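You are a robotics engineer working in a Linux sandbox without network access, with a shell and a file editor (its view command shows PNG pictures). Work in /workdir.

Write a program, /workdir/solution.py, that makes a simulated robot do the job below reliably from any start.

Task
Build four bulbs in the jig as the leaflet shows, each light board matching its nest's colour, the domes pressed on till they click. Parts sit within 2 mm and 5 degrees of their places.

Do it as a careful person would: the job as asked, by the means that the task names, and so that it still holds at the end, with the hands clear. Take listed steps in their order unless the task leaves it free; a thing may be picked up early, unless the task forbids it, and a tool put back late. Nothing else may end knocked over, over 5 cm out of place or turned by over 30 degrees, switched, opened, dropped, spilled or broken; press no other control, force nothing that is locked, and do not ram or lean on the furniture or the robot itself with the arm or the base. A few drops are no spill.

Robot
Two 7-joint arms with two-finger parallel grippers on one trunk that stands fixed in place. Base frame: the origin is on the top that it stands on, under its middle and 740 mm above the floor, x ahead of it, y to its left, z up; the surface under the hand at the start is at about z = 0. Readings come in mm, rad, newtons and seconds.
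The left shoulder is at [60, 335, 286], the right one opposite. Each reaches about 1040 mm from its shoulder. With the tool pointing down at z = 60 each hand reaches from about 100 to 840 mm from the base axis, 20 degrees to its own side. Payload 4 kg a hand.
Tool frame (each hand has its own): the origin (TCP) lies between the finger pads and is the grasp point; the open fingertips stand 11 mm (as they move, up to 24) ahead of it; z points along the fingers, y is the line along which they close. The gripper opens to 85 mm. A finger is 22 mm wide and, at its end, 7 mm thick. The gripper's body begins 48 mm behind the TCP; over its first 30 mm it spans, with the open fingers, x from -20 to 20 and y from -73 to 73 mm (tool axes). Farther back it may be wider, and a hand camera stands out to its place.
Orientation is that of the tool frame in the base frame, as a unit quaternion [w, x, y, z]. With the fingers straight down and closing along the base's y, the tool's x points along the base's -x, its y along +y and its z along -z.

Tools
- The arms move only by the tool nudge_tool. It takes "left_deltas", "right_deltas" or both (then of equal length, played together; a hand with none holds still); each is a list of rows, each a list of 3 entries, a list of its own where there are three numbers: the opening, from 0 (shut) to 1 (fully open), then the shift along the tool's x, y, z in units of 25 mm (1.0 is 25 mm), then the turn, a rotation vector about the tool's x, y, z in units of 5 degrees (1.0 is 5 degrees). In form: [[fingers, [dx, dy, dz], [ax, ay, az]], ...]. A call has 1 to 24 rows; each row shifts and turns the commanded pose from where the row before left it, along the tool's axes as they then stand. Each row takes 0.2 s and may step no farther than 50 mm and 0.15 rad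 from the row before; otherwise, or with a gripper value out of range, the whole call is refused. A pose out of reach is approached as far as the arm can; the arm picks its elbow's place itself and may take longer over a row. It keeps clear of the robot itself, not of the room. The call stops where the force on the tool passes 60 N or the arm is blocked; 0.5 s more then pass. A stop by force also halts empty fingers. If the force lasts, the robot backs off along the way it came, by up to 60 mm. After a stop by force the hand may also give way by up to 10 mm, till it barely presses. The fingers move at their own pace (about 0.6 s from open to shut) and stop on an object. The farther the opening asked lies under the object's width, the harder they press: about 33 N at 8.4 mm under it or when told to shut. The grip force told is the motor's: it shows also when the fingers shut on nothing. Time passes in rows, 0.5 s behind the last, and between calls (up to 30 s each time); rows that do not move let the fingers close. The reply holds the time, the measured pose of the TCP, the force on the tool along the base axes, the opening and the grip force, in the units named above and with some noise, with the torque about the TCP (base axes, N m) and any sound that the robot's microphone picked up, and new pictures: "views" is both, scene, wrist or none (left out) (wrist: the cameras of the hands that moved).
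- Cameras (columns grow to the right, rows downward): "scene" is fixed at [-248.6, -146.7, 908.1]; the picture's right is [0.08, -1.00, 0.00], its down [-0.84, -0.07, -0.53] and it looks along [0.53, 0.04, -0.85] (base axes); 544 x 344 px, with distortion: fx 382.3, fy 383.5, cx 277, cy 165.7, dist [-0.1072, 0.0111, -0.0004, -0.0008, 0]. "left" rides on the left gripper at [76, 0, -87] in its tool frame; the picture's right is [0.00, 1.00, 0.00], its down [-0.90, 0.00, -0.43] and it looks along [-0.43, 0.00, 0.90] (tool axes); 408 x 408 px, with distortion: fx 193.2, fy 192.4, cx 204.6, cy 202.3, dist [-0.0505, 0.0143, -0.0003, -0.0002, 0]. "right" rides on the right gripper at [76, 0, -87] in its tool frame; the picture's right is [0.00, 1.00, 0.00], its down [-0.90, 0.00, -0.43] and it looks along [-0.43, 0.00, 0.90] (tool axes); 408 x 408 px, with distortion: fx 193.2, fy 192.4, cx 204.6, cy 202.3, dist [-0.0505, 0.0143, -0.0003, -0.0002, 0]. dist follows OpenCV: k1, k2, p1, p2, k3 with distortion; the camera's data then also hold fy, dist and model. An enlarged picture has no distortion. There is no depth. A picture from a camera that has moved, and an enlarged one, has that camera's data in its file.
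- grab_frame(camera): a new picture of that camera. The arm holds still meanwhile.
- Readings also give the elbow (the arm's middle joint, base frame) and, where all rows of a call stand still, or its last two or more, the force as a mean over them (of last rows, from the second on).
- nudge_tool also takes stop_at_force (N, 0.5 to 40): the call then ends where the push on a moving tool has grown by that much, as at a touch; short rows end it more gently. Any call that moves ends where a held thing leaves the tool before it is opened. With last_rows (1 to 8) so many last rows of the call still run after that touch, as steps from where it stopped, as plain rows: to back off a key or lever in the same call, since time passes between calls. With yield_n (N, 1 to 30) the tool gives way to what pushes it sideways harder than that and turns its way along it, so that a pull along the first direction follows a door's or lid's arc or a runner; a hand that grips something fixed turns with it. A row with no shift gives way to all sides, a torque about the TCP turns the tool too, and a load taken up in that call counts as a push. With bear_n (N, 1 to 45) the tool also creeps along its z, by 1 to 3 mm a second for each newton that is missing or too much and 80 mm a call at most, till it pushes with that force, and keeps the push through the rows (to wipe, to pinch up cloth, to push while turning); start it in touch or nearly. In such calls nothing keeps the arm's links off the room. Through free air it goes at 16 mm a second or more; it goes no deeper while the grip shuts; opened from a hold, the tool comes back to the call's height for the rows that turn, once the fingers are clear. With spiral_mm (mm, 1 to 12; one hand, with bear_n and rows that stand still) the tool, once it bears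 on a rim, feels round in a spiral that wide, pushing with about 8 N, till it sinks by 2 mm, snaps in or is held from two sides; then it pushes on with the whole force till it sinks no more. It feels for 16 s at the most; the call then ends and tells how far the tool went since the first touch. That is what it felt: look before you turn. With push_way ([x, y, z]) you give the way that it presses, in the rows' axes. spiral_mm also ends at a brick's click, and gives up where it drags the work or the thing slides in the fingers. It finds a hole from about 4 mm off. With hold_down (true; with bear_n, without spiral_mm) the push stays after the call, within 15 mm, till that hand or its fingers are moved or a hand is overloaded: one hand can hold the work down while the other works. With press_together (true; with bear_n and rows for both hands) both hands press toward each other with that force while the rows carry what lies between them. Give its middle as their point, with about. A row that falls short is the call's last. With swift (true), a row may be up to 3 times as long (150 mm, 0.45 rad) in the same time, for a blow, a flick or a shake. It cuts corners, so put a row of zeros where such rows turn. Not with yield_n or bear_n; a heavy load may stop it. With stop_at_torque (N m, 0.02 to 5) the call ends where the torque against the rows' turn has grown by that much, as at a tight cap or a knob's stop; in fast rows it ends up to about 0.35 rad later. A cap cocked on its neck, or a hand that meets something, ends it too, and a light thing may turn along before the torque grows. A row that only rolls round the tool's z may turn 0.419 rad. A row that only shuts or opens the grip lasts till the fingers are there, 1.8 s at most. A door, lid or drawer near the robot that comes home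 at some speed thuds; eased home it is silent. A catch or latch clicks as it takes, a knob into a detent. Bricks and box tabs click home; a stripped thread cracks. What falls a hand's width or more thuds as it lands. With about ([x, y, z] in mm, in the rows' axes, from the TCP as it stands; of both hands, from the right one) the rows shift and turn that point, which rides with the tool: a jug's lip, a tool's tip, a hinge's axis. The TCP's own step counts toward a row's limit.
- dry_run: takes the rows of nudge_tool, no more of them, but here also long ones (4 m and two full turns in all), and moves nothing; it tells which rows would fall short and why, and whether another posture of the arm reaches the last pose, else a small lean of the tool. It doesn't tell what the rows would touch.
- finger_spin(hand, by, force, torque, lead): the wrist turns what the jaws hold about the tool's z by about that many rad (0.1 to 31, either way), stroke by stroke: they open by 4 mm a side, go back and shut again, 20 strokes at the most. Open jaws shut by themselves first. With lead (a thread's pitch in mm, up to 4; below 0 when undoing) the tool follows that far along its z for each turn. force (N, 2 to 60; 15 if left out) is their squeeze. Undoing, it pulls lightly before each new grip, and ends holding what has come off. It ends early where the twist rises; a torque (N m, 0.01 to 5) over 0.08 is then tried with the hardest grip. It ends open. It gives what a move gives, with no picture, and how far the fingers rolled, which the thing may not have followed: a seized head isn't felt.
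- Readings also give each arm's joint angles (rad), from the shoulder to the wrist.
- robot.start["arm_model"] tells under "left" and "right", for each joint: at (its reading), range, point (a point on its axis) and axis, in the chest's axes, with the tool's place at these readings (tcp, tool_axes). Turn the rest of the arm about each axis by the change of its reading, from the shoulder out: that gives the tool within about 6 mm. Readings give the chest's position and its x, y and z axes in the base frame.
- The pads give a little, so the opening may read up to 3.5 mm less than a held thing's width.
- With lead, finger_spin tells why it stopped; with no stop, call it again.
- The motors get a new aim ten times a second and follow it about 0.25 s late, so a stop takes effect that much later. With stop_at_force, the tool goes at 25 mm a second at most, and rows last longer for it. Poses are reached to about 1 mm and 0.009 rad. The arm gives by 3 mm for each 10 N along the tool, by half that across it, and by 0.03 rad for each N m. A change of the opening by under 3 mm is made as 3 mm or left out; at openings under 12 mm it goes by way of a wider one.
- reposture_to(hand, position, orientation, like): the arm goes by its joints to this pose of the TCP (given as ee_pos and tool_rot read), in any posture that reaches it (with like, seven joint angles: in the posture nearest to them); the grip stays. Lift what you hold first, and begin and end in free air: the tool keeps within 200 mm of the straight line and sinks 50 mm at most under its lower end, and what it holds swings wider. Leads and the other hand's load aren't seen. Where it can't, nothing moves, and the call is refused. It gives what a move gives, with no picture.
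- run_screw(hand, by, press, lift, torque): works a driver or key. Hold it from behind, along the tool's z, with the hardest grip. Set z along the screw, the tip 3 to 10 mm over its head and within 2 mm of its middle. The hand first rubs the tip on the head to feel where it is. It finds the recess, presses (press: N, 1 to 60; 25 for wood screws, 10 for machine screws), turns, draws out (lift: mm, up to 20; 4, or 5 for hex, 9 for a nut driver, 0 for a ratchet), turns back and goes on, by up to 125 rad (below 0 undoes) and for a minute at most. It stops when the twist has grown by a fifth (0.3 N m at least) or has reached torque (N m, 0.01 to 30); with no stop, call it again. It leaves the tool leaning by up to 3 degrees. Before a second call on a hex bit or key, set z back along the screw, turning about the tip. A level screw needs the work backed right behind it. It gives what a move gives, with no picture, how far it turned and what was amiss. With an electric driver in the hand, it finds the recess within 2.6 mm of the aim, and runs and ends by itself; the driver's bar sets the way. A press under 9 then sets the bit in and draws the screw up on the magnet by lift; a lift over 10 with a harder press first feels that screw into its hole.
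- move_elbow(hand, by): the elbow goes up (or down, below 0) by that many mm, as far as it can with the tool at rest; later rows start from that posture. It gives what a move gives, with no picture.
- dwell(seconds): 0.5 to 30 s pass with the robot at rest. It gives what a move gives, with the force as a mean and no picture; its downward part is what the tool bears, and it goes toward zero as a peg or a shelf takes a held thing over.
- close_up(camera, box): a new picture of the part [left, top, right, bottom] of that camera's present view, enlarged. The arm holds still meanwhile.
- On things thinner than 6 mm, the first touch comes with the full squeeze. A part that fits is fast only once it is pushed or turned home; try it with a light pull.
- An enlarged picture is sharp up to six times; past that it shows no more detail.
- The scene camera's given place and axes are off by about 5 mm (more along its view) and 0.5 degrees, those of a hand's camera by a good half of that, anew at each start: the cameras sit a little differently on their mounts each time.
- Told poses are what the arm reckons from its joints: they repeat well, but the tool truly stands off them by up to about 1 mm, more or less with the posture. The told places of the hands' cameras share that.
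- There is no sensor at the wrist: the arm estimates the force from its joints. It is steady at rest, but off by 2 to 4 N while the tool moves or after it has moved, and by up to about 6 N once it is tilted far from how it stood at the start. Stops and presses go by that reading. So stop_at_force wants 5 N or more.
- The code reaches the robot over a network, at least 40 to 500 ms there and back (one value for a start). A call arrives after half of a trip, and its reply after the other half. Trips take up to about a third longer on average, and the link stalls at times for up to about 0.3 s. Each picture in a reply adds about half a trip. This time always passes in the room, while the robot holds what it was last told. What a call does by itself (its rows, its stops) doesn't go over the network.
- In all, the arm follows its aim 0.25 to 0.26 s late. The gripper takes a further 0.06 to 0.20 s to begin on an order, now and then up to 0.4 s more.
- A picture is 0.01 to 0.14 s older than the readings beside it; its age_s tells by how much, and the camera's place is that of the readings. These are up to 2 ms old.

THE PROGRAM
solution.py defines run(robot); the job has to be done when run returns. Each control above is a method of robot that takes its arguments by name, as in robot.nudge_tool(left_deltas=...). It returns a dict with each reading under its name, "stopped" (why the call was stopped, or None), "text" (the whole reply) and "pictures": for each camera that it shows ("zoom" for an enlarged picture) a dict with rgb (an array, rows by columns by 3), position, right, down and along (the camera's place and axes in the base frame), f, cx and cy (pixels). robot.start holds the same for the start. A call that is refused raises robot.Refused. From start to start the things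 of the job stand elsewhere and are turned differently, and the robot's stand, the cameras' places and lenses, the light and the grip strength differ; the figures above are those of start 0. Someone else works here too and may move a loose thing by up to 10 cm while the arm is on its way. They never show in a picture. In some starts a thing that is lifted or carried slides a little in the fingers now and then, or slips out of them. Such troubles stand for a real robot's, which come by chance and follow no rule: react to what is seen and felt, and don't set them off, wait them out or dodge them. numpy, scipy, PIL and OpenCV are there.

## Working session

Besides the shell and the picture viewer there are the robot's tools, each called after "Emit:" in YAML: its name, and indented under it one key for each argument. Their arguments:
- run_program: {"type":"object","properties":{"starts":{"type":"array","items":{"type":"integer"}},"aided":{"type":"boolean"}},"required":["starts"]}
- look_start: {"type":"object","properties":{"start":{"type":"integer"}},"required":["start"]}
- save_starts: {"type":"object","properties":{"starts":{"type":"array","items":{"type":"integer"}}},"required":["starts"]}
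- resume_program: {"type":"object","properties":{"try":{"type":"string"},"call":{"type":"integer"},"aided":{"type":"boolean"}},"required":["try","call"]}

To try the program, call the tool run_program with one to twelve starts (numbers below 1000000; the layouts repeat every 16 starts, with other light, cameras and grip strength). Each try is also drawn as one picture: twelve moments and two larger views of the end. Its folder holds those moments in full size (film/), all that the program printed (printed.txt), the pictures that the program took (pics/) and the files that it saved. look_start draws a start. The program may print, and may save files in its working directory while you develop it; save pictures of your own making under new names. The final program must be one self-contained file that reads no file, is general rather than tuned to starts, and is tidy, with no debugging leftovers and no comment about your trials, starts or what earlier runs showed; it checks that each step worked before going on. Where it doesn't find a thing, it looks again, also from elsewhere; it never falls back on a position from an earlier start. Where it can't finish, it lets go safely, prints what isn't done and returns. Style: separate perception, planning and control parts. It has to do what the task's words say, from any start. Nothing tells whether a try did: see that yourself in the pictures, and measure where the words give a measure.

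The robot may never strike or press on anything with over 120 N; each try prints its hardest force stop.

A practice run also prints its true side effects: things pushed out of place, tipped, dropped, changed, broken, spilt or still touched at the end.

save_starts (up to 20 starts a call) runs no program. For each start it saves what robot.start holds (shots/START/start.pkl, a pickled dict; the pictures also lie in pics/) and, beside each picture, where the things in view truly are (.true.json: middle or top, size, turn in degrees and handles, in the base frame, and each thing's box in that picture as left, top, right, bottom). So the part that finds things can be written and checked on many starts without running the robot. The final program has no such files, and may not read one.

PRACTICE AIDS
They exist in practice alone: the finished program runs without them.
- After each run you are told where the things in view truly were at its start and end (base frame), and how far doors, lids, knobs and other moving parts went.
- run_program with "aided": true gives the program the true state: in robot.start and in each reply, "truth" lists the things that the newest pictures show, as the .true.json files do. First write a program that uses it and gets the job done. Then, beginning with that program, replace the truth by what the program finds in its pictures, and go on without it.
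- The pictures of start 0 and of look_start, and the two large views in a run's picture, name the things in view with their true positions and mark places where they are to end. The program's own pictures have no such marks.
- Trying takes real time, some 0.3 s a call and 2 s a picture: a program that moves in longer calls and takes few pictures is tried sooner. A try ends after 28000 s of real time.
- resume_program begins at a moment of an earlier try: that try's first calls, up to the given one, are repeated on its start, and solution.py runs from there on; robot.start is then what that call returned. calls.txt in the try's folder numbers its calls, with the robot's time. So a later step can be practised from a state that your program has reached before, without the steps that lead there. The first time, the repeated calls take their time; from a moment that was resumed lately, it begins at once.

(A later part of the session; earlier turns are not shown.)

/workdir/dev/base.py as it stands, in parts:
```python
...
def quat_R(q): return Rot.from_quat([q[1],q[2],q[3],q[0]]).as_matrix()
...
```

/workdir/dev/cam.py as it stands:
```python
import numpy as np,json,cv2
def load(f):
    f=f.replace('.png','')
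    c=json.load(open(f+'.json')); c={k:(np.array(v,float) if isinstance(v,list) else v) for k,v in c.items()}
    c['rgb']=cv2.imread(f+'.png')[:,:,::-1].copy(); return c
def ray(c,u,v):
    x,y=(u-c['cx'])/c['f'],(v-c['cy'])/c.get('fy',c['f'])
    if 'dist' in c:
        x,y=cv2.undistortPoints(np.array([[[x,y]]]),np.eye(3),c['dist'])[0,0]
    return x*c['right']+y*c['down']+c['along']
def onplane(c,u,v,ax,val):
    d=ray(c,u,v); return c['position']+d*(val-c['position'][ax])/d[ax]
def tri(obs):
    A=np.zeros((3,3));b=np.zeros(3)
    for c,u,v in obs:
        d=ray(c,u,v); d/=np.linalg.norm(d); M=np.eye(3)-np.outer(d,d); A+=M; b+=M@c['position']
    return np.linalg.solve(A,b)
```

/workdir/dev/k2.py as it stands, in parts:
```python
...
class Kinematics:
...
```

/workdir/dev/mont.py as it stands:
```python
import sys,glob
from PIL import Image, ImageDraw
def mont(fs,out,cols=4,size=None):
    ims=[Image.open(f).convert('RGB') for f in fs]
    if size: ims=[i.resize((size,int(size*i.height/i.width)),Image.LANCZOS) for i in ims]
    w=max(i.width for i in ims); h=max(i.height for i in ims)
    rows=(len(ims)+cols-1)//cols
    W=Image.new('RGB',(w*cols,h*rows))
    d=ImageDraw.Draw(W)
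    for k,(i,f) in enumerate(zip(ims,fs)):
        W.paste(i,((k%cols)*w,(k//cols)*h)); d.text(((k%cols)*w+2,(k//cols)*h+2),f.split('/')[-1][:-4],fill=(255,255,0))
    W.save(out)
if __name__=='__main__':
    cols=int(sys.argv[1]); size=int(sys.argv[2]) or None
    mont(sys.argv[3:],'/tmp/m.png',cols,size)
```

Emit:
run_program:
  starts: [0]

```text
start 0: the program ran to its end; ended at 63 s after 37 calls; force stops 0; side effects: bulbs leaflet is still touched; picture: runs/006_start0/film.png
truly, at the start (base frame, mm): bulb housing middle [363.0, 26.0, 19.0], turned -38.0 degrees; lamp driver middle [145.0, -168.0, 20.0], turned -166.0 degrees; heat sink middle [207.0, -242.0, 7.0], turned 104.0 degrees; orange light board middle [543.0, -331.0, 7.0], turned 112.0 degrees; bulb housing middle [243.0, -34.0, 31.0], turned 42.0 degrees; lamp driver middle [84.0, -119.0, 20.0], turned 6.0 degrees; heat sink middle [275.0, -285.0, 7.0], turned -92.0 degrees; orange light board middle [591.0, -409.0, 7.0], turned -157.0 degrees; bulb housing middle [73.0, 154.0, 31.0], turned 31.0 degrees; lamp driver middle [209.0, -81.0, 20.0], turned 100.0 degrees; heat sink middle [386.0, -325.0, 7.0], turned -152.0 degrees; blue light board middle [304.0, -454.0, 7.0], turned -91.0 degrees; bulb housing middle [312.0, 179.0, 31.0], turned -57.0 degrees; lamp driver middle [333.0, 116.0, 20.0], turned 39.0 degrees; heat sink middle [552.0, -470.0, 7.0], turned -141.0 degrees; blue light board middle [442.0, -400.0, 7.0], turned -29.0 degrees
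truly, at the end (base frame, mm): bulb housing middle [363.0, 26.0, 19.0], turned -38.0 degrees; lamp driver middle [145.0, -168.0, 20.0], turned -166.0 degrees; heat sink middle [207.0, -242.0, 7.0], turned 104.0 degrees; bulb housing middle [243.0, -34.0, 31.0], turned 42.0 degrees; lamp driver middle [84.0, -119.0, 20.0], turned 6.0 degrees; heat sink middle [275.0, -285.0, 7.0], turned -92.0 degrees; orange light board middle [591.0, -409.0, 7.0], turned -157.0 degrees; bulb housing middle [73.0, 154.0, 31.0], turned 31.0 degrees; lamp driver middle [209.0, -81.0, 20.0], turned 100.0 degrees; bulb housing middle [292.0, 226.0, 19.0], turned 51.0 degrees; lamp driver middle [333.0, 116.0, 20.0], turned 39.0 degrees; heat sink middle [552.0, -470.0, 7.0], turned -141.0 degrees; bulb dome middle [771.0, -303.0, 22.0], turned 64.0 degrees; bulb dome middle [390.0, -475.0, 22.0], turned 118.0 degrees; bulb dome middle [595.0, -260.0, 22.0], turned -162.0 degrees; bulb dome middle [685.0, -351.0, 22.0], turned -134.0 degrees
1.79 -0.39] [0.] diff [-0.01 -0.   -0.    0.   -0.   -0.   -0.  ] dt 1.9 maxdq 0.32 None [ 0.  -1.   0.1]
want [-0.79  0.76  0.    1.53 -0.29  1.3  -0.46] [0.] diff [ 0.01 -0.01  0.02  0.01 -0.01 -0.    0.02] dt 2.3 maxdq 0.48 None [-0.6  0.3  0.4]
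want [-1.27  0.99  0.    1.67 -0.46  1.38 -0.26] [0.] diff [ 0.02 -0.    0.02  0.   -0.01  0.01  0.02] dt 2.2 maxdq 0.49 None [-0.5  0.  -0.2]
want [-1.09  0.58  0.    2.02 -0.41  0.98 -0.44] [0.] diff [ 0.01 -0.    0.01  0.   -0.   -0.    0.01] dt 2.2 maxdq 0.41 None [-0.1  0.3  0.1]
refused it found no way there; nothing moved [[-0.54039821  1.7582298   0.         -0.3        -0.57872199  2.44249846
  -0.80813572]]
want [-0.43  1.17  0.    0.65 -0.33  1.72 -0.68] [0.] diff [-0.01  0.   -0.02 -0.    0.02 -0.   -0.01] dt 4.7 maxdq 1.37 None [ 0.1  0.2 -0.2]
want [ 0.23  0.16  0.    1.87  0.    1.1  -1.8 ] [0.] diff [ 0.01 -0.    0.01  0.    0.   -0.    0.  ] dt 4.1 maxdq 1.23 None [-0.6  0.2  0. ]
want [ 0.15  0.79  0.    1.82 -0.63  1.23 -0.41] [0.] diff [-0.01  0.   -0.01 -0.    0.   -0.   -0.  ] dt 4.8 maxdq 1.38 None [ 0.1 -0.2  0.4]
want [ 0.51  0.38  0.    2.02 -0.41  0.9  -0.93] [0.] diff [ 0.01  0.    0.01 -0.   -0.    0.01  0.01] dt 2.5 maxdq 0.51 None [ 0.3 -0.2  0.4]
want [ 0.16  0.82  0.    1.82 -0.51  1.25 -0.33] [0.] diff [-0.    0.   -0.01 -0.    0.   -0.   -0.  ] dt 2.6 maxdq 0.59 None [-0.   0.1 -0.4]
want [ 0.48  0.36  0.    2.11 -0.37  0.89 -0.73] [0.] diff [ 0.  0.  0. -0.  0.  0.  0.] dt 2.2 maxdq 0.46 None [-0.2  0.2 -0.2]
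want [ 0.29  1.1   0.    1.08 -0.56  1.61 -0.64] [0.] diff [-0.01 -0.   -0.02  0.    0.02 -0.01 -0.  ] dt 3.6 maxdq 1.04 None [ 0.8 -0.8  0.6]
want [ 0.52  0.7   0.    1.47 -0.32  1.17 -0.89] [0.] diff [ 0.01 -0.    0.01  0.   -0.01  0.    0.01] dt 2.2 maxdq 0.43 None [-0.3 -0.3 -0.1]
want [-0.24  0.92  0.    1.55 -0.58  1.36 -0.48] [0.] diff [ 0.  0.  0. -0.  0.  0. -0.] dt 2.9 maxdq 0.77 None [-0.2  0.2 -0.2]
want [ 0.05  0.52  0.    1.84 -0.37  0.97 -0.86] [0.] diff [ 0.02 -0.    0.02 -0.   -0.01  0.    0.  ] dt 2.1 maxdq 0.4 None [0.4 0.3 0.4]
want [ 0.23  0.16  0.    1.87  0.    1.1  -1.8 ] [0.] diff [ 0.03 -0.    0.04  0.   -0.01  0.    0.01] dt 3.6 maxdq 0.94 None [-0.2  0.   0.2]
want [ 0.13  0.81  0.    1.15  0.    1.19 -1.7 ] [0.] diff [ 0.02 -0.    0.04 -0.   -0.03  0.    0.02] dt 2.7 maxdq 0.73 None [ 0.  -0.3 -0.1]
want [ 0.83  0.88  0.4   1.03 -0.32  1.28 -1.52] [0.] diff [-0.01 -0.05  0.01  0.09  0.   -0.07 -0.02] dt 2.5 maxdq 0.68 None [  3.2 -19.7   5.6]
```

```bash
cd /workdir; d=$(ls -d runs/* | tail -1); head -8 $d/printed.txt;  python3 dev/mont.py 4 0 $d/pics/*zoom.png
```

```text
want [-0.3   0.29  0.    1.7   0.    1.15 -1.27] [0.] diff [-0.01  0.   -0.01 -0.01 -0.    0.   -0.  ] dt 11.2 maxdq 3.63 None [0.1 0.5 0.3]
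refused it found no way there; nothing moved [[-0.73311118  1.60652193  0.          0.06434262 -0.64149006  2.20102365
  -0.82759483]]
want [-0.61  1.03  0.    0.97 -0.36  1.52 -0.7 ] [0.] diff [-0.   -0.   -0.01  0.    0.   -0.   -0.01] dt 3.0 maxdq 0.74 None [-0.1 -0.1 -0.3]
want [-0.91  1.18  0.    1.05 -0.4   1.79 -0.39] [0.] diff [-0.01 -0.   -0.    0.   -0.   -0.   -0.  ] dt 1.9 maxdq 0.32 None [ 0.  -1.   0.1]
want [-0.79  0.76  0.    1.53 -0.29  1.3  -0.46] [0.] diff [ 0.01 -0.01  0.02  0.01 -0.01 -0.    0.02] dt 2.3 maxdq 0.48 None [-0.6  0.3  0.4]
want [-1.27  0.99  0.    1.67 -0.46  1.38 -0.26] [0.] diff [ 0.02 -0.    0.02  0.   -0.01  0.01  0.02] dt 2.2 maxdq 0.49 None [-0.5  0.  -0.2]
want [-1.09  0.58  0.    2.02 -0.41  0.98 -0.44] [0.] diff [ 0.01 -0.    0.01  0.   -0.   -0.    0.01] dt 2.2 maxdq 0.41 None [-0.1  0.3  0.1]
```

View /tmp/m.png

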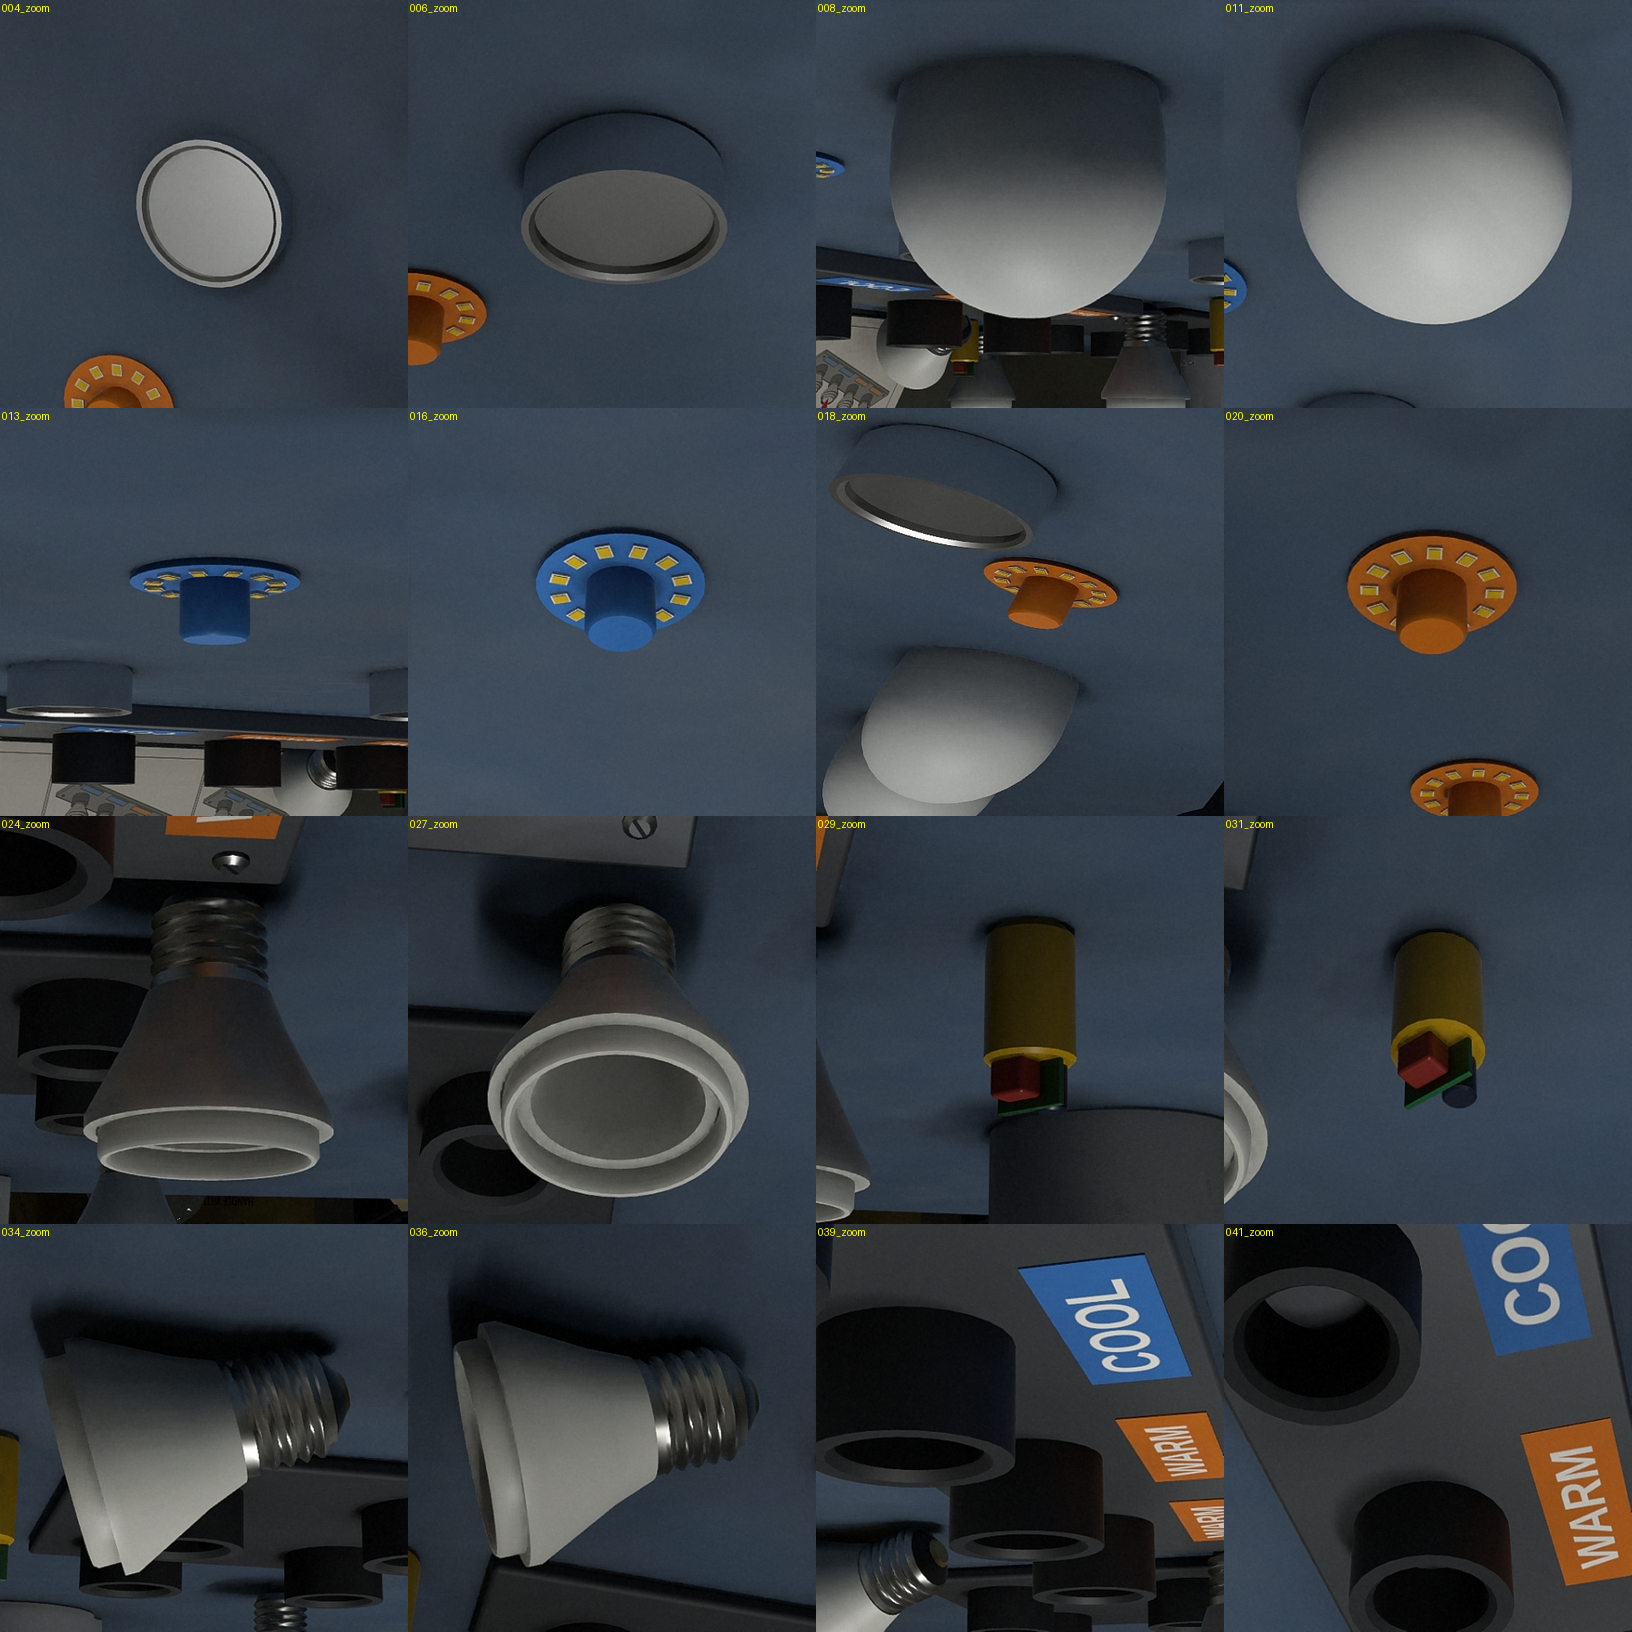

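```bash
cd /workdir
cat > dev/rect.py <<'EOF'
import sys; sys.path.insert(0,'dev')
from cam import *
def proj(c,P):
    d=P-c['position']; z=d@c['along']; return np.stack([c['cx']+c['f']*(d@c['right'])/z,c['cy']+c['f']*(d@c['down'])/z],-1)
def side(f,xy,W,z0,z1,s):
    c=load(f); o=np.array([*xy,0.]); h=o-c['position']; h[2]=0; h/=np.linalg.norm(h); e=np.array([h[1],-h[0],0])
    a=np.arange(-W,W,1/s); z=np.arange(z1,z0,-1/s)
    P=o+a[None,:,None]*e+z[:,None,None]*np.array([0,0,1.]); uv=proj(c,P).astype(np.float32)
    im=cv2.remap(c['rgb'],uv[...,0],uv[...,1],cv2.INTER_CUBIC); im=(255*(im/255.)**0.6).astype(np.uint8)
    for k in range(-100,100,5):
        for j in range(-100,100,5):
            cv2.circle(im,(int((k+W)*s),int((z1-j)*s)),1 if (k%10 or j%10) else 2,(255,0,0) if k==0 or j==0 else (0,255,0),-1)
    return im
if __name__=='__main__':
    d='runs/006_start0/pics/'
    ims=[side(d+'024_zoom',(243,-34),32,-6,70,10),side(d+'008_zoom',(390,-475),32,-6,70,10),side(d+'029_zoom',(209,-81),16,-6,70,10)]
    ims2=[side(d+'013_zoom',(304,-454),24,-6,24,10),side(d+'006_zoom',(552,-470),24,-6,24,10),np.zeros((300,640,3),np.uint8)]
    cv2.imwrite('/tmp/m.png',np.vstack([np.hstack(ims),np.hstack(ims2)])[:,:,::-1])
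EOF
python3 dev/rect.py;  python3 -c "
import sys; sys.path.insert(0,'dev')
from mont import *
mont(sorted(glob.glob('runs/006_start0/film/*'))[::2]+sorted(glob.glob('runs/006_start0/film/*'))[-1:],'/tmp/m1.png',4,400)"
```

```text
(no output)
```

View /tmp/m.png

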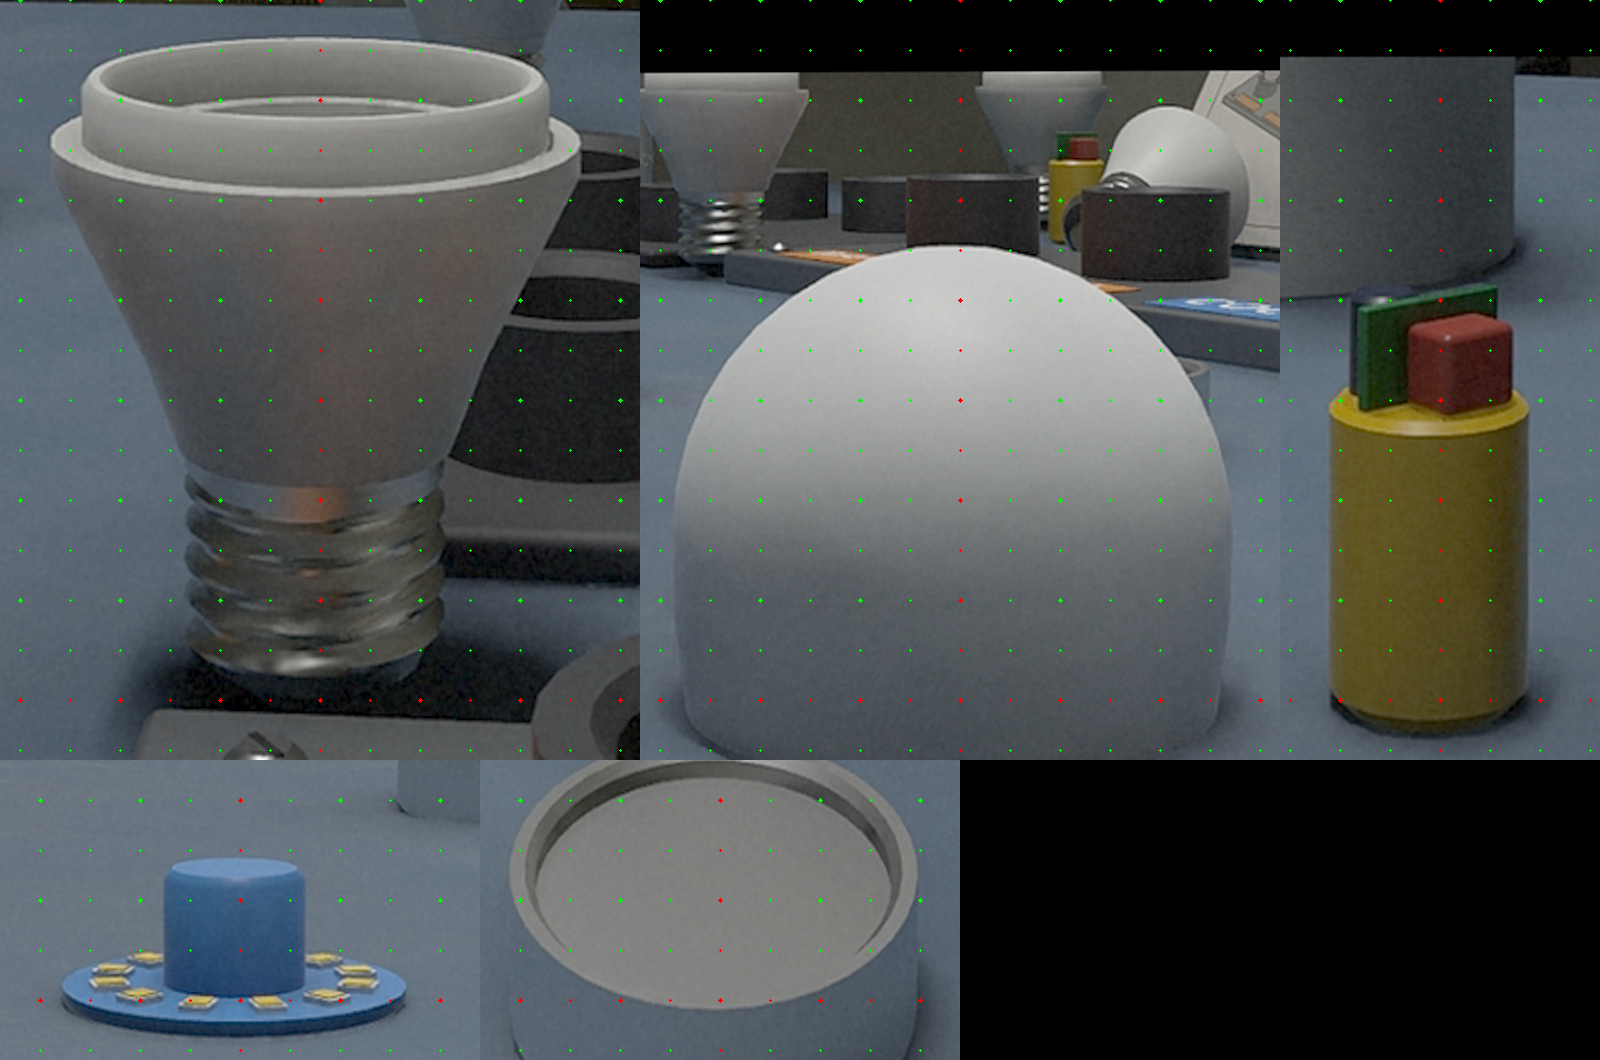

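View /tmp/m1.png

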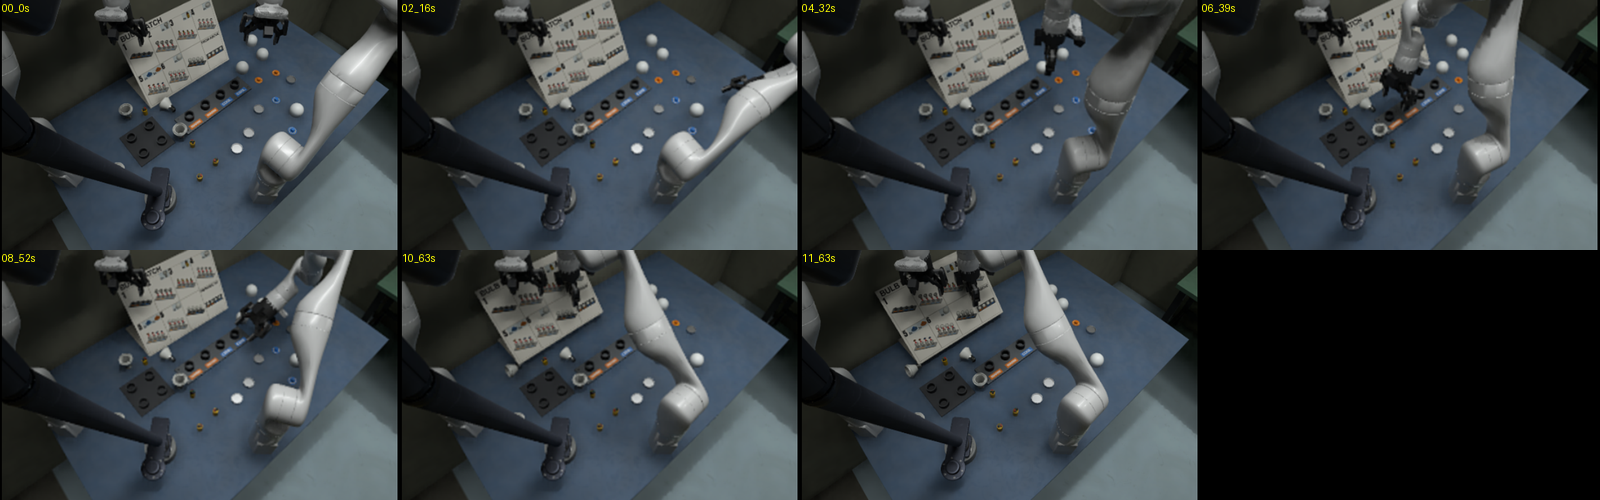

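```bash
cd /workdir
python3 - <<'EOF'
import sys,pickle; sys.path.insert(0,'dev')
from cam import *
from base import quat_R
def ortho(c,X,Y):
    d=np.stack([X,Y,0*X],-1)-c['position']; z=d@c['along']; x=d@c['right']/z; y=d@c['down']/z
    r2=x*x+y*y; k=1+c['dist'][0]*r2+c['dist'][1]*r2*r2
    u=(c['cx']+c['f']*x*k).astype(np.float32); v=(c['cy']+c['fy']*y*k).astype(np.float32); u[(z<0)|(r2>2.5)]=-9
    return cv2.remap(c['rgb'],u,v,cv2.INTER_LINEAR),u,v
X,Y=np.meshgrid(np.arange(1200,-400,-4.),np.arange(650,-950,-4.),indexing='ij')
T=[]
for s in range(16):
    d=pickle.load(open(f'shots/{s}/start.pkl','rb'))
    im,_,_=ortho(d['pictures']['scene'],X,Y)
    for h in('left','right'):
        c=d['pictures'][h]; w,u,v=ortho(c,X,Y); m=(u>0)&(u<407)&(v>0)&(v<228); im[m]=w[m]
        R=quat_R(d[h+'_tool_rot'])
        if s%4==0: print(s,h,np.round(R.T@(c['position']-d[h+'_ee_pos']),1),np.round(R.T@c['along'],3),c['f'],c['fy'],c['cx'],c['cy'],c['dist'],c['rgb'].shape)
    for x in range(-400,1200,200):
        for y in range(-800,650,200): cv2.circle(im,(int((650-y)/4),int((1200-x)/4)),2 if x or y else 4,(255,0,0),-1)
    T.append(im)
cv2.imwrite('/tmp/m.png',np.vstack([np.hstack(T[i*4:i*4+4]) for i in range(4)])[:,:,::-1])
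EOF
```

```text
0 left [ 75.7  -0.5 -89.2] [-0.431  0.001  0.902] 193.2 192.4 204.6 202.3 [-0.0505  0.0143 -0.0003 -0.0002  0.    ] (408, 408, 3)
0 right [ 76.5  -0.4 -87.5] [-0.431  0.002  0.902] 193.2 192.4 204.6 202.3 [-0.0505  0.0143 -0.0003 -0.0002  0.    ] (408, 408, 3)
4 left [ 76.2   0.3 -88.8] [-0.432 -0.001  0.902] 193.2 192.4 204.6 202.3 [-0.0505  0.0143 -0.0003 -0.0002  0.    ] (408, 408, 3)
4 right [ 75.9  -0.4 -87.3] [-0.431 -0.     0.902] 193.2 192.4 204.6 202.3 [-0.0505  0.0143 -0.0003 -0.0002  0.    ] (408, 408, 3)
8 left [ 76.5  -0.1 -89.1] [-0.43   0.001  0.903] 193.2 192.4 204.6 202.3 [-0.0505  0.0143 -0.0003 -0.0002  0.    ] (408, 408, 3)
8 right [ 76.4  -0.5 -87.7] [-0.429  0.001  0.903] 193.2 192.4 204.6 202.3 [-0.0505  0.0143 -0.0003 -0.0002  0.    ] (408, 408, 3)
12 left [ 76.5  -0.2 -89. ] [-0.432  0.     0.902] 193.2 192.4 204.6 202.3 [-0.0505  0.0143 -0.0003 -0.0002  0.    ] (408, 408, 3)
12 right [ 76.6   0.5 -87.4] [-0.432  0.     0.902] 193.2 192.4 204.6 202.3 [-0.0505  0.0143 -0.0003 -0.0002  0.    ] (408, 408, 3)
```

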